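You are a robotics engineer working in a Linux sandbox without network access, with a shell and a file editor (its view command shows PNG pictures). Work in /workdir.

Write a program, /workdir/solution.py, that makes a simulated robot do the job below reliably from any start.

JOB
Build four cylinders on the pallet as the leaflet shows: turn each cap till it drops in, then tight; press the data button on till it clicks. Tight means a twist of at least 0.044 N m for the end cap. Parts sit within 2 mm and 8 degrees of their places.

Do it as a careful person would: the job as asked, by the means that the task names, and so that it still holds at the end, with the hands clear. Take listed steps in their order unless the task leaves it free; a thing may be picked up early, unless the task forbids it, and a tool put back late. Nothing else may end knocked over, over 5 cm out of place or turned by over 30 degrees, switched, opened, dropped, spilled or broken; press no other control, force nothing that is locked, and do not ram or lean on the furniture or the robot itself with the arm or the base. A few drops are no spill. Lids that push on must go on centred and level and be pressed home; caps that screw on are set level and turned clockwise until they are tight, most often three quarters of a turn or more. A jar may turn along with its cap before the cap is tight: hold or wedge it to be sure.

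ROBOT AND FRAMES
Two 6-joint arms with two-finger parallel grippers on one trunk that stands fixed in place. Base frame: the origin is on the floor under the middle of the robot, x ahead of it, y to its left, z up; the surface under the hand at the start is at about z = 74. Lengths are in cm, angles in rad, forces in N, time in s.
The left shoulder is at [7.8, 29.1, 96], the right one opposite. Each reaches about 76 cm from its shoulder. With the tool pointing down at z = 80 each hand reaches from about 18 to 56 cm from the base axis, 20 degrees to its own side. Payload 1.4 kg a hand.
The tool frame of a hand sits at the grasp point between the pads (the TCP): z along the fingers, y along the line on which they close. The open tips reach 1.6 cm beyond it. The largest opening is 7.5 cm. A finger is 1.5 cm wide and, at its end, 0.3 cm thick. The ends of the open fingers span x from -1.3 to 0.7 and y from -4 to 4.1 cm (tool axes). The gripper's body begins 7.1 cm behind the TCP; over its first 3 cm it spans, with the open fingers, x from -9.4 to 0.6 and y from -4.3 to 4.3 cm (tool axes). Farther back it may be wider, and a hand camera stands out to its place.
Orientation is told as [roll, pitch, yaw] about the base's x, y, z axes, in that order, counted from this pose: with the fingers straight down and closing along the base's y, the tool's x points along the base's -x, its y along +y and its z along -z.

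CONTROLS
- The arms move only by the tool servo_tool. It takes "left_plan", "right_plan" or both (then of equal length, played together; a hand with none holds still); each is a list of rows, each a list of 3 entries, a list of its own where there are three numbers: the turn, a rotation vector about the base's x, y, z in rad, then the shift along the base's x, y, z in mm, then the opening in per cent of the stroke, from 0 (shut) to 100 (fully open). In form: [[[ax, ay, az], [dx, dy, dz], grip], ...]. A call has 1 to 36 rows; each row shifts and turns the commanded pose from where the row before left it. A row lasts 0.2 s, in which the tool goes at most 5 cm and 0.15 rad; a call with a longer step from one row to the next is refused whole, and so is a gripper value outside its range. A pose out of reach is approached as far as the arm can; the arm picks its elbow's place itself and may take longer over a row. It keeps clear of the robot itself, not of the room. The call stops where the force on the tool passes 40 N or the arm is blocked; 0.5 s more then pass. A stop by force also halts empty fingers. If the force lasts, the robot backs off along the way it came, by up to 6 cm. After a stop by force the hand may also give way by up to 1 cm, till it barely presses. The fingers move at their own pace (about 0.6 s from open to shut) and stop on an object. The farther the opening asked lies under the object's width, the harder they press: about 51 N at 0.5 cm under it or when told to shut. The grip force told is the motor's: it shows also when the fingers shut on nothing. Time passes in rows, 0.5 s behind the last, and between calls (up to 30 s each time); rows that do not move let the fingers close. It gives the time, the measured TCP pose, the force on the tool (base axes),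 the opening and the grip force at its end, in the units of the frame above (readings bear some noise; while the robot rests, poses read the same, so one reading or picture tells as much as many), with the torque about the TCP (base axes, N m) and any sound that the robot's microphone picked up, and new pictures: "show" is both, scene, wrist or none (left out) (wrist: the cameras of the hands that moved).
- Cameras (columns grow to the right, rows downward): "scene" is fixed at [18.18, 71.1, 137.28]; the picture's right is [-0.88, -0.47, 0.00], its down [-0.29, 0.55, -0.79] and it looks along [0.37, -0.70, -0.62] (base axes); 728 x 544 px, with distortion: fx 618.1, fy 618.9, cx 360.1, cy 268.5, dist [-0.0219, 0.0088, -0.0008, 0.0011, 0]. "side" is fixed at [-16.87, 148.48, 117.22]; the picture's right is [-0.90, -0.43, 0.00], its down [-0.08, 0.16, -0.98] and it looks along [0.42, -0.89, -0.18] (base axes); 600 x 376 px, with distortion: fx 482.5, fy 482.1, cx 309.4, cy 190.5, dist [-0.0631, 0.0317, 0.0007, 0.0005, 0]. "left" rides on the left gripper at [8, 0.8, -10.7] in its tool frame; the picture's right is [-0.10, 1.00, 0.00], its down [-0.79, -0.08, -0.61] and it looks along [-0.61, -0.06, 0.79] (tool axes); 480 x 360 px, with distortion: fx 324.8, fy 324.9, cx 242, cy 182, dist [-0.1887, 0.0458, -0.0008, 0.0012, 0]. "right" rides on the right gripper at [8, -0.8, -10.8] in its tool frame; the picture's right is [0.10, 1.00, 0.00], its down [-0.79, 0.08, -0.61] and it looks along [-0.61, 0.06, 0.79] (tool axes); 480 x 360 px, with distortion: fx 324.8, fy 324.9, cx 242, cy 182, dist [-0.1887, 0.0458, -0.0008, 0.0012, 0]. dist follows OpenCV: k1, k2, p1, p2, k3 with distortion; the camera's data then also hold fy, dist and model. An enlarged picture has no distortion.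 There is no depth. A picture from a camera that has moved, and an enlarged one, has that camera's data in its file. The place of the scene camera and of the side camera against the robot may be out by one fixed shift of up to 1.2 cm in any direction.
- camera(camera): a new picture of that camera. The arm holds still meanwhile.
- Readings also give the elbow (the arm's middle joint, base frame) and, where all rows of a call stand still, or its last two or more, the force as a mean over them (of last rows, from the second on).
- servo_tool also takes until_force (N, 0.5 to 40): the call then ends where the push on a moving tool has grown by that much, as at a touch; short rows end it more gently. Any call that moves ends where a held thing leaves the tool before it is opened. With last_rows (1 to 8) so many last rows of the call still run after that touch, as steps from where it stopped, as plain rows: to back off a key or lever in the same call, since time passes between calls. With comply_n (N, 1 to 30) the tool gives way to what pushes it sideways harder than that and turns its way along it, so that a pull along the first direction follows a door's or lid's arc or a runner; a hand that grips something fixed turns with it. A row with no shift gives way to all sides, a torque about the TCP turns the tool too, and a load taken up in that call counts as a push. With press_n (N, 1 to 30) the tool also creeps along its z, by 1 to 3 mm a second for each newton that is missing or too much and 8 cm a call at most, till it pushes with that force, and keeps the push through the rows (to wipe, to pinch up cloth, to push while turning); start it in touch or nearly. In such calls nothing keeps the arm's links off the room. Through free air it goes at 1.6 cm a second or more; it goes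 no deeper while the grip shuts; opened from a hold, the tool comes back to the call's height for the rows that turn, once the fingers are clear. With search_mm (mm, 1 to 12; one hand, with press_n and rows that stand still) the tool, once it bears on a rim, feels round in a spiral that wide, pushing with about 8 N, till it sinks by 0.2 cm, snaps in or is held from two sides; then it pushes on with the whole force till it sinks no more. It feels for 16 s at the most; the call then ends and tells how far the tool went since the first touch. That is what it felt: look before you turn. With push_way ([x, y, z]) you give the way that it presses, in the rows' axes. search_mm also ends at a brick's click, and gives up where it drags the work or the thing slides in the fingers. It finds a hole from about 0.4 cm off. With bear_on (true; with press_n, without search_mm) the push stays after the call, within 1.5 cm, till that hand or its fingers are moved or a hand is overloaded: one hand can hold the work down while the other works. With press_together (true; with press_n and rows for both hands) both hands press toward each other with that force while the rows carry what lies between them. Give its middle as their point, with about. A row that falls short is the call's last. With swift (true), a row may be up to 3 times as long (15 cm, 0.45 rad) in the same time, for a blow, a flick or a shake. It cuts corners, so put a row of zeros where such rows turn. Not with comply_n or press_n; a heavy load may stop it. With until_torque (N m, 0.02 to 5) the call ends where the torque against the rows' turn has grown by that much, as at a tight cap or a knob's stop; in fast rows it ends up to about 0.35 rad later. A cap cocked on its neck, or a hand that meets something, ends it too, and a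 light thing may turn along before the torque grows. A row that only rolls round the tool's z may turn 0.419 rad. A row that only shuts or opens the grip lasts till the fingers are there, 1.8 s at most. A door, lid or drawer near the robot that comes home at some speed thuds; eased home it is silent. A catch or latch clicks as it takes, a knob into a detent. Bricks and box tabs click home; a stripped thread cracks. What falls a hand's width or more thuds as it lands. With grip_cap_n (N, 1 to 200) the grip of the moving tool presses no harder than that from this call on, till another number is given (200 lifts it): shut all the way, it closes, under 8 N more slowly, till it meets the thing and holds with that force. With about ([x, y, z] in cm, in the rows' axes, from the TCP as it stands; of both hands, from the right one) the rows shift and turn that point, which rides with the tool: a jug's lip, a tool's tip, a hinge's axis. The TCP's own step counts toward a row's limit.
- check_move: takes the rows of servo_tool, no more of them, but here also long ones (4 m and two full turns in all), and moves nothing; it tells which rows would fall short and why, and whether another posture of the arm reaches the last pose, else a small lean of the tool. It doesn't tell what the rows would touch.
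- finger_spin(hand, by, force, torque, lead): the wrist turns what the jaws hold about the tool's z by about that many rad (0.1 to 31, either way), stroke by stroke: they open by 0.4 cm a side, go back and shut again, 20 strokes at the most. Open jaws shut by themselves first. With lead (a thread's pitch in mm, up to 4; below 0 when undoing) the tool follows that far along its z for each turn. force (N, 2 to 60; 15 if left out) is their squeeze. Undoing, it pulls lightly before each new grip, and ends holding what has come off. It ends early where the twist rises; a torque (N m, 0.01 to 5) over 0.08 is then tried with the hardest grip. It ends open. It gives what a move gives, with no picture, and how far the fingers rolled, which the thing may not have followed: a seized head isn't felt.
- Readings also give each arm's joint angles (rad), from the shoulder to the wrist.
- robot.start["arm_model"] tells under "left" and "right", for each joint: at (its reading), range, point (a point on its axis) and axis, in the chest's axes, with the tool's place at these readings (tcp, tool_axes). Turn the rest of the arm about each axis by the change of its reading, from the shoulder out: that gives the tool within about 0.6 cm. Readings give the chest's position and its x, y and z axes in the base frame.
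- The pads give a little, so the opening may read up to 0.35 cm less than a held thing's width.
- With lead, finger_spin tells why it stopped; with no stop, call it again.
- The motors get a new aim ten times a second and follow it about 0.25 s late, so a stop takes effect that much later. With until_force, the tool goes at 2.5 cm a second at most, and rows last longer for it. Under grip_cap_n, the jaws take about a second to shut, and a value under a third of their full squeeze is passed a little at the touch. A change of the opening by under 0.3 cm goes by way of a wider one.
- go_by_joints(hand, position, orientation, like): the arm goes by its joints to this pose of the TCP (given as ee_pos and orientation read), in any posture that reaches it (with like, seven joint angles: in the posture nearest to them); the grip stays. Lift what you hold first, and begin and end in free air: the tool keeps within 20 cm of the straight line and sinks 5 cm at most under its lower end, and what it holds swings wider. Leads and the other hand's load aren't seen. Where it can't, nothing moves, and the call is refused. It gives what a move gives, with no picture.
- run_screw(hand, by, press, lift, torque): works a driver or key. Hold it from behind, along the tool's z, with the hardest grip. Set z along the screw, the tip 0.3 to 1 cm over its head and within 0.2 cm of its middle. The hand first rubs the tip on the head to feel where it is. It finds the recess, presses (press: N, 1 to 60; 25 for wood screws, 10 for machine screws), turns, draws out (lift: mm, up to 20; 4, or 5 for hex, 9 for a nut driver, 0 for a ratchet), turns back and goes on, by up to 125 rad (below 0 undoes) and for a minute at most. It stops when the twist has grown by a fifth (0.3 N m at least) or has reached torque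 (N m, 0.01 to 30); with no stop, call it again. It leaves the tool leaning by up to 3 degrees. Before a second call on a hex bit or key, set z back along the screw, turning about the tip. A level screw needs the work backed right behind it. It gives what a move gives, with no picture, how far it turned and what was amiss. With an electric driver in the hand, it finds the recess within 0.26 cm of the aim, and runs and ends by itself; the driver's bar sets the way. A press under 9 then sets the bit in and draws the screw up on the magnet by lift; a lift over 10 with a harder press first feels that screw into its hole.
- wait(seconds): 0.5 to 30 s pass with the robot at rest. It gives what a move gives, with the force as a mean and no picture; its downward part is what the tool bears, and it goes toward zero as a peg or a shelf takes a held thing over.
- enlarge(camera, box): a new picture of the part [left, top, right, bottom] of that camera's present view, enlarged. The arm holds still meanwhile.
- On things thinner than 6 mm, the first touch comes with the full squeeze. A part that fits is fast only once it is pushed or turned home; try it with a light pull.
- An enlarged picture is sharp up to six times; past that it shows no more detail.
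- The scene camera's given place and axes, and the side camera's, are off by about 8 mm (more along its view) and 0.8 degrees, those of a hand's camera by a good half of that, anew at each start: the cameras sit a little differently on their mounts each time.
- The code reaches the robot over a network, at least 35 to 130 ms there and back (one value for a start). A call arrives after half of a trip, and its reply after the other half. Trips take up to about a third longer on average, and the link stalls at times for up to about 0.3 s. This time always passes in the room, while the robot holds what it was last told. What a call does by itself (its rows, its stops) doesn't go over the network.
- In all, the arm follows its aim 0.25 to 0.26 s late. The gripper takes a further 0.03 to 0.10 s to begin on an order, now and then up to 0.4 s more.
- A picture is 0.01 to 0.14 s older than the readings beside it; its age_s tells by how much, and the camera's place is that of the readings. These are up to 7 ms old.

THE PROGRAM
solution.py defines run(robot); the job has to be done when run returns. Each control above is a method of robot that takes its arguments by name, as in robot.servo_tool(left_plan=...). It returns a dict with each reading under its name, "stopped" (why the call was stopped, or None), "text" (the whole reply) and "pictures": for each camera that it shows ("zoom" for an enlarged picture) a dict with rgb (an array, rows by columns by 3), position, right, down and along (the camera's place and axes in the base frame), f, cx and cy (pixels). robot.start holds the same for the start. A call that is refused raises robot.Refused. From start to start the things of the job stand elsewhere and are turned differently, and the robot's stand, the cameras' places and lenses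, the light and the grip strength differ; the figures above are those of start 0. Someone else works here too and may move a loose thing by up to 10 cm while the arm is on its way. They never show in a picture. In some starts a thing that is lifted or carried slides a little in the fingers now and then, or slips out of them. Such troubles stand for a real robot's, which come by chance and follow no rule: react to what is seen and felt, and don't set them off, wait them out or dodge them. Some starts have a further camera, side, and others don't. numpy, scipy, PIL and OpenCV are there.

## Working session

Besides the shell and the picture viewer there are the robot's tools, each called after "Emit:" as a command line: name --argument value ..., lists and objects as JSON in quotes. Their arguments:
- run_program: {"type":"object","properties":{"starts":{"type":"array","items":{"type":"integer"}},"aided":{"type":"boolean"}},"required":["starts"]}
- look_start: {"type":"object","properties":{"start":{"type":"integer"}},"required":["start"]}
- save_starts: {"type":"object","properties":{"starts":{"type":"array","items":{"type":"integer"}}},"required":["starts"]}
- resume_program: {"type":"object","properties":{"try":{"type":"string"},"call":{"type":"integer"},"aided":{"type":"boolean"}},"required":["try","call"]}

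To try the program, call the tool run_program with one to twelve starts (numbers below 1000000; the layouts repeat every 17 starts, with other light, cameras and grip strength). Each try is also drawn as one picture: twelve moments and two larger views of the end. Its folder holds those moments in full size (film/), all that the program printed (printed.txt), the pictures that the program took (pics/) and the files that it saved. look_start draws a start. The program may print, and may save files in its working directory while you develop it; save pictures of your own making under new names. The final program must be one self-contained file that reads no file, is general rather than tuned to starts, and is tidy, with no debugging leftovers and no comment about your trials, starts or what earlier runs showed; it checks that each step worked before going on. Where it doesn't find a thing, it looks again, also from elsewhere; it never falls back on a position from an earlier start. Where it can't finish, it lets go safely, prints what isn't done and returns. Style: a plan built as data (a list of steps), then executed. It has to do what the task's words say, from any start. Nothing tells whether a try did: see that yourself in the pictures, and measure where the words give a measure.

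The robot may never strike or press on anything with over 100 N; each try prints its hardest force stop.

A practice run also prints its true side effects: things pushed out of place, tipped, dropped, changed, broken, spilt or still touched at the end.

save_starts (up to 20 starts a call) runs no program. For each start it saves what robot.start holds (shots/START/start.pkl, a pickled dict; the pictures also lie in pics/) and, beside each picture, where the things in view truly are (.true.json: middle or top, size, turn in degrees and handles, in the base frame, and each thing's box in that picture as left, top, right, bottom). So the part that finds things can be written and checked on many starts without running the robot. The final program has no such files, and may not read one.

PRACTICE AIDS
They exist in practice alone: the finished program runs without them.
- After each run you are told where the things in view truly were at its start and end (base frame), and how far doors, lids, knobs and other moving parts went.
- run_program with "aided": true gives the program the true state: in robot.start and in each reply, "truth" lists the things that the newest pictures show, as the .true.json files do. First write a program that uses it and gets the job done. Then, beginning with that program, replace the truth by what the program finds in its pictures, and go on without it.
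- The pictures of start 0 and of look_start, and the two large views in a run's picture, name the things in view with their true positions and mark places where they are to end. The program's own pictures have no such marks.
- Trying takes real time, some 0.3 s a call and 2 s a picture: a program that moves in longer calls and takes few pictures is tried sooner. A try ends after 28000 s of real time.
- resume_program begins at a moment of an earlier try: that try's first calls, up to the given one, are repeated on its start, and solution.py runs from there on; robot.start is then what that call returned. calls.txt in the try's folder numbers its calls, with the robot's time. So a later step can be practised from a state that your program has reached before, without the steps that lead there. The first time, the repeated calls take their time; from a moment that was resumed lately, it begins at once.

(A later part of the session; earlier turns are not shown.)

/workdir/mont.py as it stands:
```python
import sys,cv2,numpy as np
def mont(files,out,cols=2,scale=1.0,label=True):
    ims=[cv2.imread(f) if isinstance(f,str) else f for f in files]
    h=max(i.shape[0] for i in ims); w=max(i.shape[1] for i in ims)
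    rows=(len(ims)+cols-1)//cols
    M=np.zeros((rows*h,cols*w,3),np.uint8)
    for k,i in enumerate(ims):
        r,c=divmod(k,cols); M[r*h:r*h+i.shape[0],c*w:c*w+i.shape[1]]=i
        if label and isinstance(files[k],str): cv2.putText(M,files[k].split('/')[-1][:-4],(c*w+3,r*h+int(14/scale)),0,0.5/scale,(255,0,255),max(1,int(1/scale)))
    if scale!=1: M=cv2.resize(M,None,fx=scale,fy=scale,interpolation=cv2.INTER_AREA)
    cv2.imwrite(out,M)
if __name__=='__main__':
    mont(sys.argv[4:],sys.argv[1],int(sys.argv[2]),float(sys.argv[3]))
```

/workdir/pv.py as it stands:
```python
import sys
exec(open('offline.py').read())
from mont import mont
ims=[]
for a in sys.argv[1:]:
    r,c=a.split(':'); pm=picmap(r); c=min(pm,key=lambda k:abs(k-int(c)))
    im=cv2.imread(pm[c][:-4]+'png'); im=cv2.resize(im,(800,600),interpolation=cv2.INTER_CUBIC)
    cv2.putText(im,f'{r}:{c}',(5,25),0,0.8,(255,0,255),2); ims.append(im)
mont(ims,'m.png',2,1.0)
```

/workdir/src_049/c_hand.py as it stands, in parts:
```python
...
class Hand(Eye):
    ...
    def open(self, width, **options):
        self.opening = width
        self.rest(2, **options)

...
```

```bash
cd /workdir && python3 pv.py 049_start100:362 049_start100:364 049_start100:500 049_start100:560 && python3 - <<'EOF'
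import re,glob,numpy as np
v=[]
for f in sorted(glob.glob('runs/04[3479]*/log.txt')):
    last=''
    for l in open(f):
        if '  fit' in l: last=l
        m=re.search(r'^\[(\d+) .*level (\w) .* sag (\S+) T',l)
        if m: v.append((float(m[3]),f.split('/')[1],m[1],last.strip()[-110:]))
s=np.array([x[0] for x in v]); print(len(s),np.percentile(s,[0,0.5,2,10,50,90,98,99.5,100]).round(2))
for x in sorted(v,key=lambda x:-abs(x[0]))[:25]: print(x)
EOF
grep -n "^\[\(49[0-9]\|50[01]\|5[5-9][0-9]\) " runs/049_start100/log.txt | grep -v "fit .* pallet" | cut -c1-230 | head -70
```

```text
2154 [-1.36 -0.74 -0.52 -0.29 -0.01  0.18  0.29  0.36  0.62]
(-1.36, '049_start100', '362', '[362 335s]   fit 362 small piston [19.38,29.77,73.7] moved [-0.08,-0.02,-0.42] tilt [0.2,-0.1] q 0.65 88')
(-1.23, '049_start100', '364', '[364 337s]   fit 364 small piston [19.27,29.8,73.86] moved [0.01,-0.08,-0.14] tilt [-0.8,-0.0] q 0.82 84')
(-0.86, '044_start78', '572', '[572 572s]   fit 572 spring [18.63,1.32,74.15] moved [-0.09,0.11,0.15] tilt [0.5,0.1] q 0.72 58')
(-0.81, '047_start83', '371', '[371 325s]   fit 371 small piston [20.8,22.04,74.23] moved [-0.06,0.07,0.23] tilt [0.0,-0.2] q 0.99 76')
(-0.77, '044_start62', '525', '[525 460s]   fit 525 spring [25.67,-16.64,74.75] moved [-0.11,0.47,0.75] tilt [0.4,1.2] q 0.83 240')
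(-0.76, '049_start111', '583', '[583 566s]   fit 583 spring [23.16,-21.1,74.63] moved [-0.17,0.8,0.91] tilt [-0.2,1.5] q 0.75 240')
(-0.74, '044_start62', '527', '[527 462s]   fit 527 spring [25.64,-16.62,73.98] moved [-0.08,-0.12,-0.02] tilt [0.1,0.3] q 0.85 240')
(-0.74, '044_start78', '570', '[570 570s]   fit 570 spring [18.47,1.15,74.88] moved [-0.12,-0.23,0.88] tilt [1.6,-1.0] q 0.95 57')
(-0.74, '047_start82', '486', '[486 469s]   fit 486 spring [32.45,-19.86,74.0] moved [-0.02,-0.05,0.0] tilt [-0.0,-0.2] q 0.89 240')
(-0.74, '047_start82', '514', '[514 506s]   fit 514 spring [27.13,-9.33,74.71] moved [-0.39,0.76,0.71] tilt [0.2,0.5] q 0.82 240')
(-0.74, '047_start83', '369', '[369 323s]   fit 369 small piston [20.6,22.11,75.47] moved [0.11,-0.64,0.18] tilt [1.4,-3.0] q 0.96 76')
(-0.74, '049_start116', '487', '[487 533s]   fit 487 spring [27.28,-9.48,74.62] moved [-0.19,0.44,0.62] tilt [-0.3,0.5] q 0.82 240')
(-0.74, '049_start116', '489', '[489 535s]   fit 489 spring [27.32,-9.42,74.0] moved [0.08,-0.01,-0.0] tilt [-0.1,0.4] q 0.84 240')
(-0.73, '047_start82', '484', '[484 468s]   fit 484 spring [32.37,-19.95,74.69] moved [0.01,1.41,0.69] tilt [0.8,1.2] q 0.91 240')
(-0.68, '044_start57', '519', '[519 512s]   fit 519 spring [23.8,-12.28,74.49] moved [-0.13,0.62,1.02] tilt [0.1,0.0] q 0.82 240')
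(-0.68, '044_start65', '486', '[486 503s]   fit 486 spring [27.21,-9.54,74.63] moved [-0.36,0.83,0.63] tilt [0.3,0.7] q 0.83 240')
(-0.67, '047_start82', '516', '[516 508s]   fit 516 spring [27.29,-9.27,73.94] moved [0.14,-0.0,-0.06] tilt [-0.0,0.4] q 0.82 240')
(-0.66, '044_start60', '417', '[417 434s]   fit 417 spring [23.31,-21.13,74.51] moved [0.2,-0.8,-0.88] tilt [-0.5,0.9] q 0.82 240')
(-0.66, '044_start65', '455', '[455 461s]   fit 455 spring [37.66,-11.27,74.57] moved [-0.39,0.72,0.57] tilt [-0.1,1.1] q 0.84 240')
(-0.64, '049_start108', '583', '[583 610s]   fit 583 spring [23.83,-12.44,74.02] moved [-0.03,-0.09,0.02] tilt [-0.2,0.1] q 0.84 240')
(-0.63, '043_start43', '578', '[578 588s]   fit 578 spring [23.27,-21.45,74.02] moved [-0.02,-0.03,0.02] tilt [-0.1,-0.2] q 0.87 240')
(-0.63, '043_start61', '557', '[557 615s]   fit 557 spring [19.76,0.85,74.06] moved [-0.0,-0.06,0.06] tilt [0.4,-0.0] q 0.88 58')
(-0.63, '044_start57', '521', '[521 514s]   fit 521 spring [23.69,-12.37,73.96] moved [-0.15,-0.09,-0.04] tilt [-0.2,-0.0] q 0.82 240')
(-0.63, '047_start82', '554', '[554 549s]   fit 554 spring [27.21,-1.1,74.56] moved [-0.3,0.56,1.02] tilt [0.2,1.2] q 0.82 240')
(-0.62, '043_start43', '576', '[576 586s]   fit 576 spring [23.34,-21.48,74.43] moved [-0.15,0.77,0.43] tilt [-0.4,0.6] q 0.85 240')
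845:[490 428s]     l 13 d [-1.67,0.79,-3.77] w [-0.01,-0.0,0.0] -> [18.33,29.24,81.96] F [0.0,-1.4,0.6] T [0.03,0.01,0.01] g 2.37 0.1  left hand out of reach, approached as far as the arm can: row 5 (row 5: the arm would meet the 
846:[491 429s]     l 8 d [-1.13,0.48,-4.38] w [-0.0,-0.0,0.0] -> [18.33,29.23,81.97] F [1.1,-0.3,0.7] T [0.04,0.05,0.01] g 2.37 0.1  left hand out of reach, approached as far as the arm can: row 1 (row 1: the arm would meet the ro
847:[492 430s]     l 7 d [-0.85,0.32,-3.81] w [-0.0,-0.0,0.0] -> [18.33,29.23,81.97] F [-0.3,-0.6,0.4] T [0.03,0.01,0.02] g 2.37 0.0  left hand out of reach, approached as far as the arm can: row 1 (row 1: the arm would meet the r
848:[493 431s]     l 6 d [-0.57,0.17,-3.24] w [-0.0,-0.0,0.0] -> [18.32,29.23,81.96] F [1.0,-0.5,1.3] T [0.03,0.01,0.0] g 2.37 0.1  left hand out of reach, approached as far as the arm can: row 1 (row 1: the arm would meet the rob
849:[494 432s]     l 5 d [-0.29,0.01,-2.67] w [-0.0,-0.0,0.0] -> [18.32,29.24,81.96] F [1.2,0.0,0.9] T [0.02,0.02,0.01] g 2.37 0.1  left hand out of reach, approached as far as the arm can: row 1 (row 1: the arm would meet the rob
850:[495 432s]     l 4 d [-0.01,-0.14,-2.11] w [-0.0,-0.0,0.0] -> [18.32,29.24,81.96] F [-0.3,-0.5,0.6] T [0.04,0.0,0.01] g 2.37 0.0  left hand out of reach, approached as far as the arm can: row 1 (row 1: the arm would meet the r
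851:[496 434s]     l 3 d [0.27,-0.3,-1.54] w [0.0,0.0,0.0] -> [18.69,29.0,80.35] F [-0.1,0.1,0.6] T [0.03,0.03,-0.02] g 2.37 0.1  
852:[496 434s] grasp err [1.71,-0.98,3.47]
853:[497 435s]     l 12 d [-1.76,0.95,-3.16] w [-0.01,-0.0,0.0] -> [18.4,29.17,81.55] F [0.3,-1.0,-0.1] T [0.0,-0.02,-0.02] g 2.37 0.1  left hand out of reach, approached as far as the arm can: row 5 (row 5: the arm would meet the
854:[498 436s]     l 7 d [-1.1,0.53,-3.78] w [-0.0,-0.0,0.0] -> [18.39,29.15,81.55] F [1.0,-0.5,0.6] T [-0.02,0.03,0.02] g 2.37 0.1  left hand out of reach, approached as far as the arm can: row 1 (row 1: the arm would meet the ro
855:[499 437s]     l 6 d [-0.76,0.33,-3.22] w [-0.0,-0.0,0.0] -> [18.39,29.15,81.55] F [0.2,-0.5,0.0] T [-0.02,0.02,0.02] g 2.37 0.1  left hand out of reach, approached as far as the arm can: row 1 (row 1: the arm would meet the r
856:[500 438s]     l 5 d [-0.42,0.12,-2.66] w [-0.0,-0.0,0.0] -> [18.39,29.15,81.55] F [0.6,0.2,0.6] T [0.03,0.02,-0.01] g 2.37 0.2  left hand out of reach, approached as far as the arm can: row 1 (row 1: the arm would meet the ro
857:[501 438s]     l 4 d [-0.08,-0.09,-2.1] w [-0.0,0.0,0.0] -> [18.39,29.15,81.55] F [0.1,-0.7,0.8] T [0.04,0.0,0.01] g 2.37 0.1  left hand out of reach, approached as far as the arm can: row 1 (row 1: the arm would meet the robo
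916:[552 484s]     l 12 d [-4.85,19.42,0.53] w [0.01,0.11,0.75] -> [21.72,39.33,99.46] F [-0.2,-1.4,-0.8] T [0.02,-0.01,-0.02] g 7.49 0.1  
917:[553 488s]     r 12 d [5.36,20.53,-0.08] w [0.02,-0.12,0.75] -> [27.59,-19.33,99.35] F [-0.7,-1.0,-0.9] T [0.04,0.01,-0.04] g 7.49 0.0  
921:[555 488s]   level r q [0.449,-0.234,0.0,1.969,1.101,1.56,0.016] offs [0.0,0.1,-1.1,1.3,-0.1,-1.1] skew [0.14,0.19,-0.04] sag 0.21 P
922:[563 488s]   fit 563 small piston [43.72,36.73,74.66] moved [-0.02,0.22,0.66] tilt [0.8,-0.3] q 0.33 76
923:[566 493s]     r 12 d [-5.26,-20.54,-0.02] w [-0.02,0.1,-0.75] -> [22.45,-39.92,99.32] F [-0.6,1.8,-2.1] T [-0.03,-0.05,-0.06] g 7.49 0.0  
927:[572 493s]   fit 572 small piston [30.99,-6.55,73.38] moved [-0.18,0.06,-0.62] tilt [-0.4,-1.1] q 0.41 76
928:[572 493s]   fit 572 small piston [30.96,-6.35,73.24] moved [-0.03,0.21,-0.14] tilt [0.4,-2.2] q 0.45 76
929:[572 493s]   fit 572 small piston [31.01,-7.12,73.88] moved [-0.03,0.13,-0.14] tilt [1.0,-2.4] q 0.39 76
930:[572 493s]   fit 572 small piston [30.88,-5.09,72.14] moved [-0.0,0.35,-0.32] tilt [0.8,-2.3] q 0.47 76
931:[573 493s]   fit 573 small piston [24.93,-6.06,73.78] moved [-0.09,0.26,-0.22] tilt [1.4,1.7] q 0.46 76
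932:[573 493s]   fit 573 small piston [24.93,-6.15,73.84] moved [0.01,-0.09,0.06] tilt [0.2,2.6] q 0.49 76
933:[573 493s]   fit 573 small piston [25.09,-7.22,74.7] moved [-0.01,-0.16,0.09] tilt [0.5,2.8] q 0.46 76
934:[573 493s]   fit 573 small piston [24.85,-5.45,73.2] moved [0.08,-0.21,0.13] tilt [-1.5,5.2] q 0.5 76
935:[574 493s]   fit 574 small piston [46.37,-16.49,74.17] moved [-0.05,-0.24,0.17] tilt [2.4,1.2] q 0.37 76
936:[574 493s]   fit 574 small piston [46.32,-16.68,74.34] moved [-0.06,-0.19,0.16] tilt [3.8,1.8] q 0.38 76
937:[574 493s]   fit 574 small piston [46.23,-17.34,75.0] moved [0.08,0.18,-0.18] tilt [2.6,0.9] q 0.46 76
938:[574 493s]   fit 574 small piston [46.39,-16.54,74.22] moved [-0.0,-0.03,0.07] tilt [2.3,1.0] q 0.37 76
939:[576 493s]   fit 576 small piston [15.98,32.43,74.15] moved [-0.06,-0.14,0.15] tilt [0.4,0.0] q 0.82 76
940:[576 493s]   fit 576 small piston [15.99,32.38,74.17] moved [0.01,-0.05,0.02] tilt [0.4,-0.0] q 0.82 76
941:[576 493s]   fit 576 small piston [16.05,32.05,74.34] moved [-0.14,0.67,-0.35] tilt [0.5,-0.2] q 0.8 76
942:[576 493s]   fit 576 small piston [15.89,32.85,73.94] moved [0.13,-0.63,0.33] tilt [0.4,0.2] q 0.79 76
943:[579 493s]   fit 579 small piston [21.45,-7.68,74.49] moved [0.02,-0.41,0.49] tilt [1.2,-1.2] q 0.45 76
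944:[579 493s]   fit 579 small piston [21.51,-7.97,74.72] moved [0.06,-0.28,0.23] tilt [1.7,-1.1] q 0.43 76
945:[579 493s]   fit 579 small piston [21.65,-8.6,75.29] moved [-0.01,-0.02,0.03] tilt [2.8,-2.3] q 0.53 76
946:[579 493s]   fit 579 small piston [21.58,-8.33,75.05] moved [0.15,-0.62,0.53] tilt [2.5,-2.3] q 0.46 76
947:[583 493s]   fit 583 small piston [68.14,3.61,73.48] moved [-0.07,-0.14,-0.52] tilt [0.9,1.0] q 0.37 76
948:[583 493s]   fit 583 small piston [68.21,3.78,73.34] moved [0.08,0.17,-0.14] tilt [1.4,2.0] q 0.38 76
949:[583 493s]   fit 583 small piston [67.84,2.9,73.94] moved [0.04,0.03,-0.08] tilt [1.2,3.0] q 0.39 76
950:[583 493s]   fit 583 small piston [68.3,3.97,73.18] moved [0.06,0.16,-0.09] tilt [1.8,3.7] q 0.41 76
951:[584 493s]   fit 584 small piston [69.1,-9.55,73.7] moved [-0.25,-0.41,-0.3] tilt [0.1,-0.5] q 0.38 76
952:[584 493s]   fit 584 small piston [69.04,-9.66,73.8] moved [-0.06,-0.11,0.1] tilt [0.1,-0.7] q 0.38 76
953:[584 493s]   fit 584 small piston [68.7,-10.23,74.29] moved [0.06,0.15,-0.15] tilt [0.6,-0.8] q 0.39 76
954:[584 493s]   fit 584 small piston [69.09,-9.54,73.7] moved [-0.06,-0.14,0.15] tilt [0.2,-0.9] q 0.39 76
955:[585 501s]     l 11 d [1.74,-24.19,1.26] w [0.06,0.23,-1.0] -> [23.31,15.1,100.89] F [-2.7,2.4,-2.3] T [-0.03,-0.01,-0.07] g 7.49 0.1  
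959:[587 501s]   level l q [0.7,0.079,0.0,1.648,1.499,1.538,-0.068] offs [0.0,0.7,-2.1,-0.6,1.3,3.5] skew [0.18,-0.5,0.01] sag -0.04 P
960:[589 501s]   fit 589 small piston [32.96,-7.95,74.58] moved [0.11,0.2,0.58] tilt [-1.4,1.5] q 0.54 76
961:[589 501s]   fit 589 small piston [32.86,-7.71,74.92] moved [-0.1,0.24,0.34] tilt [-2.2,2.2] q 0.62 76
962:[589 501s]   fit 589 small piston [32.5,-6.98,75.81] moved [-0.02,0.04,-0.03] tilt [-2.1,1.4] q 0.61 76
963:[589 501s]   fit 589 small piston [32.96,-7.91,74.66] moved [-0.24,0.49,0.66] tilt [-2.2,2.0] q 0.61 76
964:[595 501s]   fit 595 small piston [43.01,-22.21,73.58] moved [-0.2,0.17,-0.42] tilt [1.3,1.9] q 0.18 76
965:[599 506s]     l 11 d [-2.04,24.3,-1.48] w [-0.05,-0.23,1.01] -> [21.26,39.42,99.44] F [-1.7,-1.6,-2.5] T [0.03,0.01,0.09] g 7.49 0.0  
```

View /workdir/m.png

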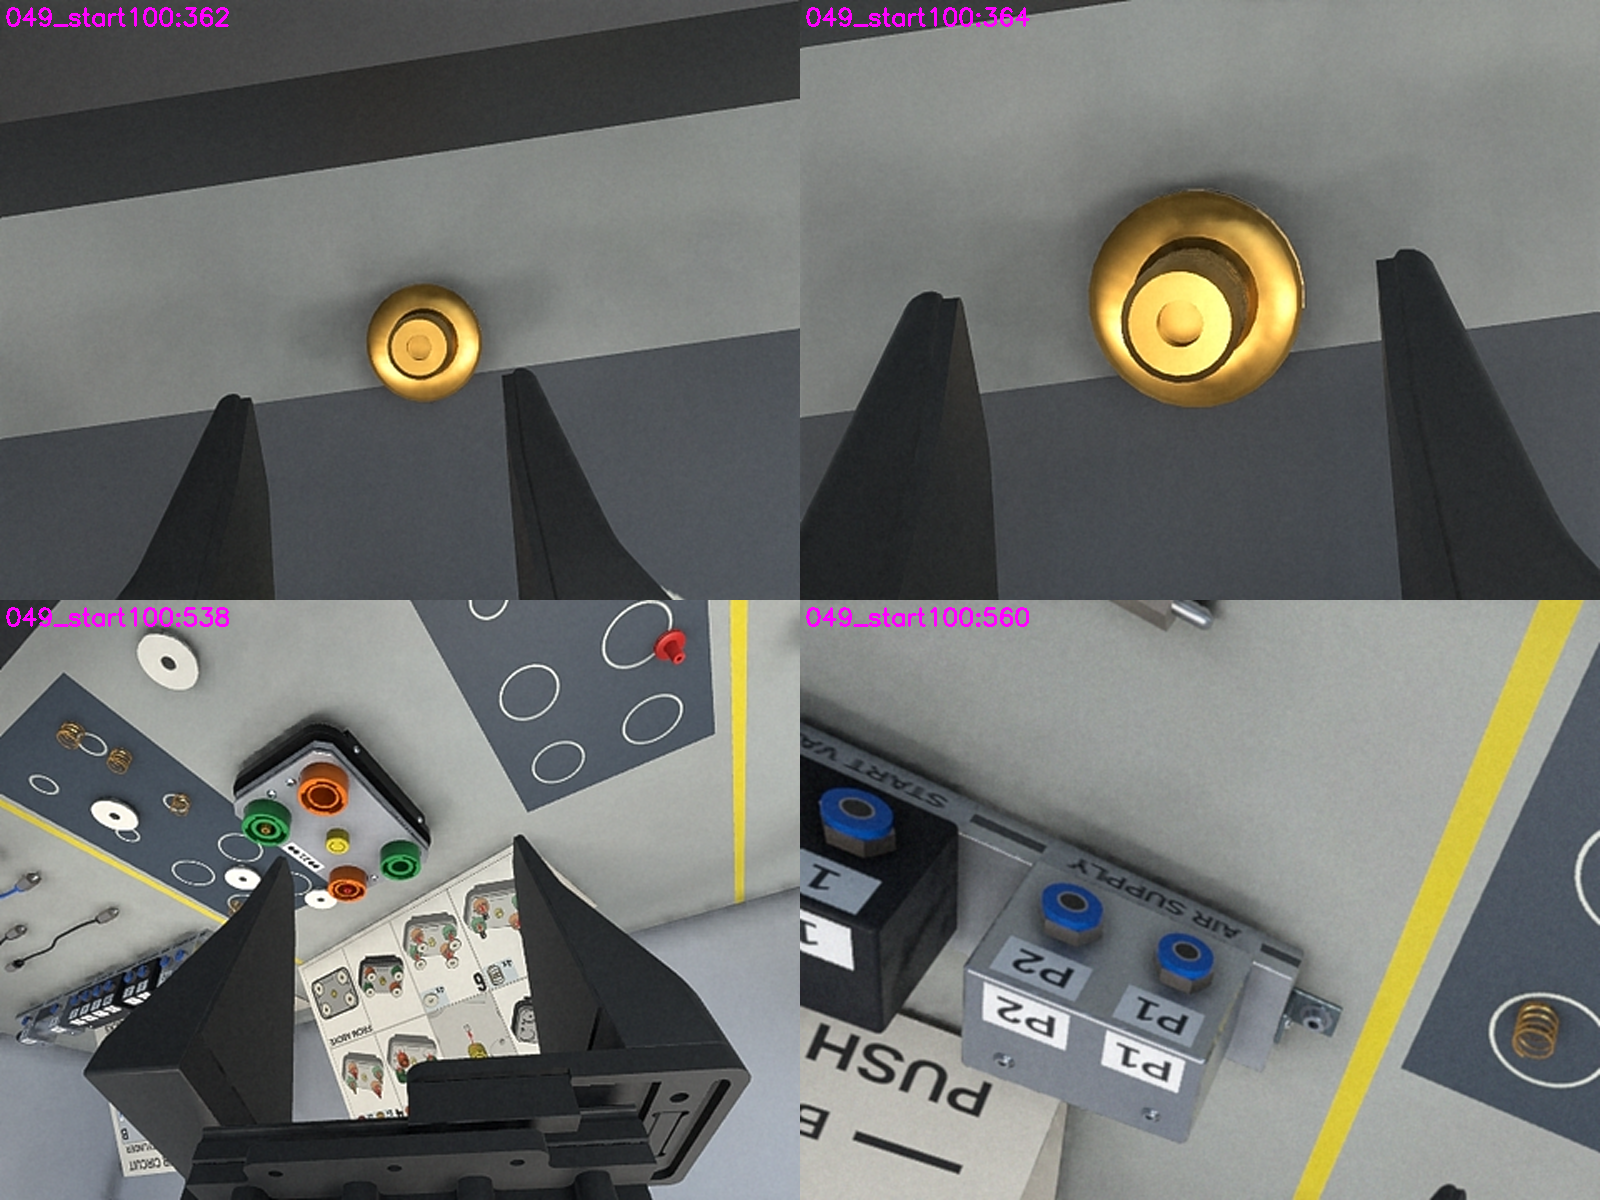

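```bash
cd /workdir && ls && wc -l src/*.py && diff -r src src_048 | head -20
```

```text
an1.py
an10.py
an11.py
an12.py
an13.py
an14.py
an15.py
an16.py
an17.py
an18.py
an19.py
an2.py
an20.py
an21.py
an22.py
an23.py
an24.py
an3.py
an4.py
an5.py
an6.py
an7.py
an8.py
an9.py
build.py
cal.py
cal1.py
cal2.pkl
cal2.py
cal3.py
dev.py
e1.py
e10.py
e11.py
e12.py
e13.py
e2.py
e3.py
e4.py
e5.py
e6.py
e7.py
e8.py
e9.py
ed.py
ends.png
ends.py
explib.py
fit0.py
geo1.py
geo2.py
geo3.py
geo4.py
geo5.py
kin.py
m.png
m91.png
mk.sh
mont.py
offline.py
pics
pv.py
runs
sheet.py
shots
showlog.py
sm.py
solution.py
solution_048_final.py
src
src_031
src_033
src_035
src_040
src_043
src_044
src_047
src_048
src_049
st.py
start0
t1.py
t10.py
t11.pkl
t11.py
t2.py
t20.py
t21.py
t3.py
t4.py
t5.py
t6.py
t7.py
t8.py
t9.py
top.py
top2.py
truthof.py
view
vis0.py
x.py
x1.py
x2.py
x3.py
x4.py
x5.py
xlib.py
y1.py
y2.py
y3.py
y4.py
   344 src/a_base.py
   463 src/b_vision.py
   384 src/c_hand.py
   139 src/d_route.py
   643 src/e_job.py
  1973 total
diff -r src/a_base.py src_048/a_base.py
340c340
< CAP = Kind("end cap", count=4, radius=2.0, height=0.8, width=4.0, bite=0.45, squeeze=30.0, span=2.2,
---
> CAP = Kind("end cap", count=4, radius=2.0, height=0.8, width=4.0, bite=0.25, squeeze=30.0, span=2.2,
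```

```bash
cd /workdir && cat src/a_base.py
```

```text
"""Builds four cylinders on the workpiece pallet, in the order of the leaflet.

Every part and the pallet are found by fitting their outlines to enlarged pictures. The arms'
readings are only good for coarse moves, so each grasp and each fit is steered by the hand's own
camera, which sees the fingers, the held part and its place in one picture.

Lengths are in cm, angles in rad, in the robot's base frame.
"""
import copy
import functools
import itertools
import re
from dataclasses import dataclass

import cv2
import numpy as np
from scipy.ndimage import gaussian_filter1d
from scipy.optimize import linear_sum_assignment
from scipy.spatial import ConvexHull
from scipy.spatial.transform import Rotation

PI = np.pi
UP = np.array([0.0, 0.0, 1.0])
DOWNWARD = np.diag([-1.0, 1.0, -1.0])      # the tool's axes with the fingers straight down
TABLE = 74.0
CRUISE = 86.5                              # the height at which the hands travel
HOVER = 5.0                                # the distance from which a part is looked at
WORK_AREA = ((15.5, 80.0), (-50.0, 50.0))
STATION = 30.0                             # from the middle of the work place to either yellow tape
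MIDDLES = np.arange(-40.0, 40.0, 0.25)     # the y at which that middle may lie
BEAM = ((-20.0, -42.0, 80.0), (16.0, 42.0, 85.5))      # the corners of the frame that bears the arms

# The pallet, in its own frame, whose origin is the foot of the pin.
PLATE = 78.15
PLATE_HALF = (5.655, 8.385)
PLATE_CORNER = 1.02
PLATE_THICKNESS = 1.45
POCKETS = ((3.357, 5.622), (-3.357, -5.622), (3.357, -5.622), (-3.357, 5.622))
POCKET_RADIUS = 2.09
POCKET_DEPTH = 0.7
BARREL_TOP = 1.8
PIN = len(POCKETS)                         # the pin counts as the fifth place

# The hand, in the tool frame.
STROKE = 7.5
TIP_Z, TIP_NEAR, TIP_FAR = 1.6, 0.55, -0.65
JOINTS = [0, 1, 3, 4, 5, 6]                # which of the joint readings belong to real joints
STIFFNESS = np.array([8e3, 8e3, 8e3, 1e3, 1e3, 1e3])   # of the joints, N cm per rad
GIVE = 12.0                                # how far an arm may be aimed beyond what it presses on
PLAY = np.radians([0.5, 1.0, 1.5, 3.0, 3.0, 3.0])      # how far the joints may stand off their readings

# What the colour does across an edge, going outward: a gradient in RGB, or ANY.
ANY = np.zeros(3)
LIGHTER = np.full(3, 0.5)
DARKER = -LIGHTER
BRASSIER = np.array([0.7, 0.0, -0.7])


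class Trouble(Exception):
    """A step did not go as it should."""


# ------------------------------------------------------------------------------------ geometry

def unit(v):
    return v / np.maximum(np.linalg.norm(v, axis=-1, keepdims=True), 1e-9)


def norm(v):
    return float(np.linalg.norm(v))


def wrap(angle):
    return (angle + PI) % (2 * PI) - PI


def rot(vector):
    return cv2.Rodrigues(np.asarray(vector, float))[0]


def rotvec(matrix):
    return Rotation.from_matrix(matrix).as_rotvec()


def heading(angle):
    return np.array([np.cos(angle), np.sin(angle), 0.0])


def bearing(v):
    return float(np.arctan2(v[1], v[0]))


def turn_onto(a, b):
    """The shortest rotation that takes the direction a to the direction b."""
    axis = np.cross(a, b)
    return rot(unit(axis) * np.arctan2(norm(axis), a @ b))


def tool_axes(yaw, lean):
    """Fingers that close level and point down, leaning away from the robot toward the yaw."""
    return rot(UP * yaw) @ rot([0.0, -lean, 0.0]) @ DOWNWARD


def yaw_and_lean(axes):
    yaw = bearing(np.cross(axes[:, 1], UP))
    return yaw, float(np.arctan2(axes[:, 2] @ heading(yaw), -axes[2, 2]))


class Pose:
    """A rigid transform; `@` chains poses or maps points."""

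    def __init__(self, p=(0.0, 0.0, 0.0), R=None):
        self.p = np.array(p, float)
        self.R = np.eye(3) if R is None else np.array(R, float)

    def __matmul__(self, other):
        if isinstance(other, Pose):
            return Pose(self.p + self.R @ other.p, self.R @ other.R)
        return np.asarray(other, float) @ self.R.T + self.p

    def inv(self):
        return Pose(-self.p @ self.R, self.R.T)

    def shifted(self, by):
        return Pose(self.p + by, self.R)

    def turned(self, rotation, about):
        return Pose(about + rotation @ (self.p - about), rotation @ self.R)

    @property
    def axis(self):
        return self.R[:, 2]

    @property
    def tilt(self):
        return float(np.arccos(np.clip(self.R[2, 2], -1.0, 1.0)))


def circle(radius, z, count=12):
    angles = np.arange(count) * 2 * PI / count
    return np.stack([radius * np.cos(angles), radius * np.sin(angles), np.full(count, z)], 1)


def solid(points, margin=0.0):
    """The convex hull of the points, as rows [n, d] with n.x + d <= 0 inside."""
    planes = np.unique(ConvexHull(points).equations.round(5), axis=0)
    return planes - [0.0, 0.0, 0.0, margin]


def drum(pose, radius, low, high):
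    """A cylinder about the pose's axis, as a solid."""
    normals = np.vstack([circle(1.0, 0.0, 16), UP, -UP]) @ pose.R.T
    reach = np.r_[np.full(16, radius), high, -low]
    return np.column_stack([normals, -normals @ pose.p - reach])


def box_distance(points, low, high):
    beyond = np.maximum(np.subtract(low, points), np.subtract(points, high))
    return np.linalg.norm(beyond.clip(0.0), axis=-1) + beyond.max(-1).clip(None, 0.0)


def hidden(points, eye, solids):
    """Which of the points lie behind or inside one of the solids, seen from the eye."""
    result = np.zeros(len(points), bool)
    for planes in solids:
        outside = points @ planes[:, :3].T + planes[:, 3]
        slope = (eye - points) @ planes[:, :3].T
        crossing = -outside / np.where(np.abs(slope) < 1e-9, 1e-9, slope)
        enters = np.where(slope < 0, crossing, 0.0).max(1).clip(0.0)
        leaves = np.where(slope >= 0, crossing, 1.0).min(1).clip(None, 1.0)
        result |= enters < leaves
    return result


# ------------------------------------------------------------------------------------ outlines
# An outline is an array of samples [point, tangent, outward, cue] in the thing's own frame.

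def arc(radius, z, cue, middle=0.0, half=PI, centre=(0.0, 0.0)):
    count = max(8, int(half / PI * (20 + 16 * radius)))
    angles = middle + half * ((2 * np.arange(count) + 1) / count - 1)
    outward = np.stack([np.cos(angles), np.sin(angles), np.zeros(count)], 1)
    return np.hstack([np.r_[centre, z] + radius * outward, np.cross(UP, outward), outward,
                      np.tile(cue, (count, 1))])


def segment(a, b, outward, cue, count=10):
    a, b = np.array(a, float), np.array(b, float)
    points = a + (np.arange(count)[:, None] + 0.5) / count * (b - a)
    return np.hstack([points, np.tile(np.r_[unit(b - a), outward, cue], (count, 1))])


def round_outline(edges, eye, centre=(0.0, 0.0, 0.0)):
    """The outline of a turned part; its near and far arcs and its flanks face the eye."""
    centre = np.array(centre, float)
    toward = bearing(eye - centre)
    pieces = []
    for where, radius, z, cue in edges:
        spread = np.arccos(min(radius / max(norm((eye - centre)[:2]), 1e-3), 0.95))
        if where == "flanks":
            for outward in (heading(toward + spread), heading(toward - spread)):
                pieces.append(segment(radius * outward + UP * z[0], radius * outward + UP * z[1],
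                                      outward, cue, int(4 + 4 * (z[1] - z[0]))))
        else:
            middle, half = {"ring": (0.0, PI), "near": (toward, 0.92 * spread),
                            "far": (toward + PI, 0.97 * (PI - spread))}[where]
            pieces.append(arc(radius, z, cue, middle, half))
    outline = np.vstack(pieces)
    outline[:, :3] += centre
    return outline


def coil_outline(count=240):
    """The spring's wire: three and a half rising turns, and a level half turn at either end."""
    turns = np.linspace(0.0, 4.5, count)
    outward = np.stack([np.cos(2 * PI * turns), np.sin(2 * PI * turns), np.zeros(count)], 1)
    points = 0.705 * outward + np.outer(np.interp(turns, [0.5, 4.0], [0.04, 1.56]), UP)
    return np.hstack([points, unit(np.gradient(points, axis=0)), outward, np.zeros((count, 3))])


def pallet_outline(filled, eye):
    """The plate, by its lower edge on the near sides, and each pocket or what stands in it."""
    (hx, hy), corner = PLATE_HALF, PLATE_CORNER
    half = np.array([[hx, corner - hy, 0], [hx, hy - corner, 0], [hx - corner, hy, 0], [corner - hx, hy, 0]])
    corners = np.vstack([half, -half])
    pieces = []
    for a, b in zip(corners, np.roll(corners, -1, 0)):
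        outward = unit(np.cross(b - a, UP))
        down, cue = (UP * PLATE_THICKNESS, DARKER) if (eye - a) @ outward > 0 else (0.0, ANY)
        pieces.append(segment(a - down, b - down, outward, cue, int(2 + 2 * norm(b - a))))
    for centre, parts in zip(POCKETS, filled):
        if not parts:
            pieces.append(arc(POCKET_RADIUS, 0.0, LIGHTER, centre=centre))
            continue
        edges = [("near", 2.055, POCKET_DEPTH, ANY), ("flanks", 2.0, (0.9, 2.3), ANY)]
        edges += ([("far", 2.0, POCKET_DEPTH + CAP.seat + CAP.height, ANY)] if parts[-1] is CAP
                  else [("far", 2.0, 2.5, ANY), ("ring", 1.258, 2.32, DARKER)])
        pieces.append(round_outline(edges, eye, np.r_[centre, -POCKET_DEPTH]))
    return np.vstack(pieces + [round_outline(kind.edges[:3], eye) for kind in filled[PIN]])


def pallet_solids(pose, filled):
    """What stands on the pallet and hides its edges."""
    solids = [drum(pose @ Pose(np.r_[centre, 0.0]), 1.88, 0.0, 2.2 if parts[-1] is CAP else 1.7)
              for centre, parts in zip(POCKETS, filled) if parts]
    return solids + [drum(pose, 1.0, 0.1, 1.15)] * bool(filled[PIN])


def pallet_screen(pose, filled):
    """The pallet and what stands on it, taken generously, as what hides the table behind."""
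    hx, hy = np.add(PLATE_HALF, 0.5)
    body = solid(pose @ list(itertools.product((-hx, hx), (-hy, hy), (TABLE - PLATE, 0.3))))
    return [body] + [drum(pose @ Pose(np.r_[centre, 0.0]), 2.5, 0.0, 2.5)
                     for centre, parts in zip(POCKETS, filled) if parts]


def finger_corners(side, width):
    """One finger, as the corners of a convex body in the tool frame."""
    corners = np.array([[TIP_NEAR, 0, TIP_Z], [TIP_FAR, 0, TIP_Z], [TIP_NEAR, 0.29, TIP_Z],
                        [TIP_FAR, 0.25, TIP_Z], [0.6, 0.76, -1.1], [-3.1, 0.3, -1.1],
                        [0.6, 0, -1.1], [-3.1, 0, -1.1]])
    root = np.array([[0.7, 0, -6.4], [0.7, 2.9, -6.4], [-8.0, 0, -6.4], [-8.0, 1.5, -6.4]])
    return [(body + [0, width / 2, 0]) * [1, side, 1]
            for body in (corners, np.vstack([corners[4:], root]))]


def finger_outline(width):
    pieces = []
    for s in (1, -1):
        y = s * width / 2
        tip, knee, root = (np.array(corner) for corner in (
            [TIP_NEAR, y + s * 0.29, TIP_Z], [0.6, y + s * 0.76, -1.1], [0.65, y + s * 1.76, -3.5]))
        pieces += [segment(tip + 0.1 * (knee - tip), knee + 0.1 * (tip - knee), [0, s, 0], LIGHTER, 16),
                   segment(knee + 0.1 * (root - knee), root, [0, s, 0], LIGHTER, 16),
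                   segment([TIP_NEAR, y + s * 0.05, TIP_Z], [TIP_NEAR, y + s * 0.22, TIP_Z], UP, LIGHTER, 5)]
    return np.vstack(pieces)


# --------------------------------------------------------------------------------------- parts

@dataclass(eq=False)
class Kind:
    """A kind of part. Its own frame lies in the middle of its underside."""
    name: str
    count: int
    radius: float
    height: float
    width: float               # between the fingers
    bite: float                # how far the fingertips reach below its top
    squeeze: float             # N
    span: float                # the opening at which the fingertips bear on its top
    mouth: float               # its height over the plate when it meets the rim of its place,
    let_go: float              # when the fingers may open,
    seat: float                # and when it is home
    hue: tuple = None          # degrees
    pallor: float = 0.4        # the least saturation of its colour
    edges: tuple = ()          # (where, radius, z, cue)
    bodies: tuple = ()         # (radius, low, high) of what hides its own edges
    foot: float = 0.0          # the height from which it has its full radius

    def outline(self, eye):
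        return round_outline(self.edges, eye)

    def solids(self, pose):
        return [drum(pose, *body) for body in self.bodies]

    def ball(self, place, margin):
        """A ball about the part as it stands at the place."""
        return place + UP * self.height / 2, np.hypot(self.radius, self.height / 2) + margin

    def hull(self, pose, margin=0.0):
        return drum(pose, self.radius + margin, self.foot - margin, self.height + margin)


def barrel(name, hue, pallor, bore):
    return Kind(name, count=2, radius=2.0, height=2.5, width=4.0, bite=1.2, squeeze=30.0, span=3.3,
                mouth=0.0, let_go=-POCKET_DEPTH, seat=-POCKET_DEPTH, hue=hue, pallor=pallor, edges=(
                    ("flanks", 2.0, (0.2, 2.3), ANY), ("near", 2.0, 0.06, ANY), ("far", 1.995, 2.5, ANY),
                    ("near", 2.005, 2.48, ANY), ("ring", 1.258, 2.32, DARKER), ("ring", bore, 2.295, LIGHTER)))


def piston(name, hue, radius):
    return Kind(name, count=2, radius=radius, height=2.2, width=0.82, bite=0.7, squeeze=15.0, span=0.1,
                mouth=1.62, let_go=0.8, seat=-0.43, hue=hue, bodies=((0.36, 0.5, 2.1),), edges=(
                    ("flanks", 0.407, (0.7, 2.0), ANY), ("near", radius, 0.01, ANY),
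                    ("far", radius, 0.43, ANY), ("ring", 0.149, 2.2, ANY), ("far", 0.36, 2.18, ANY)))


WIDE_BARREL = barrel("wide-bore barrel", (13, 31), 0.5, 1.028)
NARROW_BARREL = barrel("narrow-bore barrel", (112, 162), 0.33, 0.83)
LARGE_PISTON = piston("large piston", (-14, 11), 1.0)
SMALL_PISTON = piston("small piston", (30, 50), 0.793)
SPRING = Kind("spring", count=4, radius=0.75, height=1.6, width=1.5, bite=0.55, squeeze=14.0, span=1.1,
              mouth=1.78, let_go=1.05, seat=0.0, hue=(29, 50), pallor=0.17, edges=(
                  ("far", 0.75, 1.52, -BRASSIER), ("near", 0.75, 0.08, -BRASSIER),
                  ("near", 0.66, 1.52, BRASSIER), ("far", 0.66, 0.08, BRASSIER)))
BUTTON = Kind("data button", count=1, radius=1.11, height=1.34, width=2.2, bite=0.65, squeeze=40.0, span=0.6,
              mouth=0.62, let_go=0.0, seat=0.0, hue=(46, 66), edges=(
                  ("flanks", 1.108, (0.2, 1.1), ANY), ("near", 1.108, 0.02, ANY), ("far", 1.108, 1.23, ANY),
                  ("ring", 0.604, 1.34, DARKER), ("ring", 0.701, 1.34, LIGHTER)))
CAP = Kind("end cap", count=4, radius=2.0, height=0.8, width=4.0, bite=0.45, squeeze=30.0, span=2.2,
           mouth=1.82, let_go=1.82, seat=1.45, foot=0.47, edges=(
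               ("far", 2.023, 0.778, ANY), ("near", 2.023, 0.755, ANY), ("near", 2.023, 0.45, ANY),
               ("near", 0.472, 0.77, ANY)))
KINDS = (BUTTON, WIDE_BARREL, NARROW_BARREL, LARGE_PISTON, SMALL_PISTON, SPRING, CAP)
```

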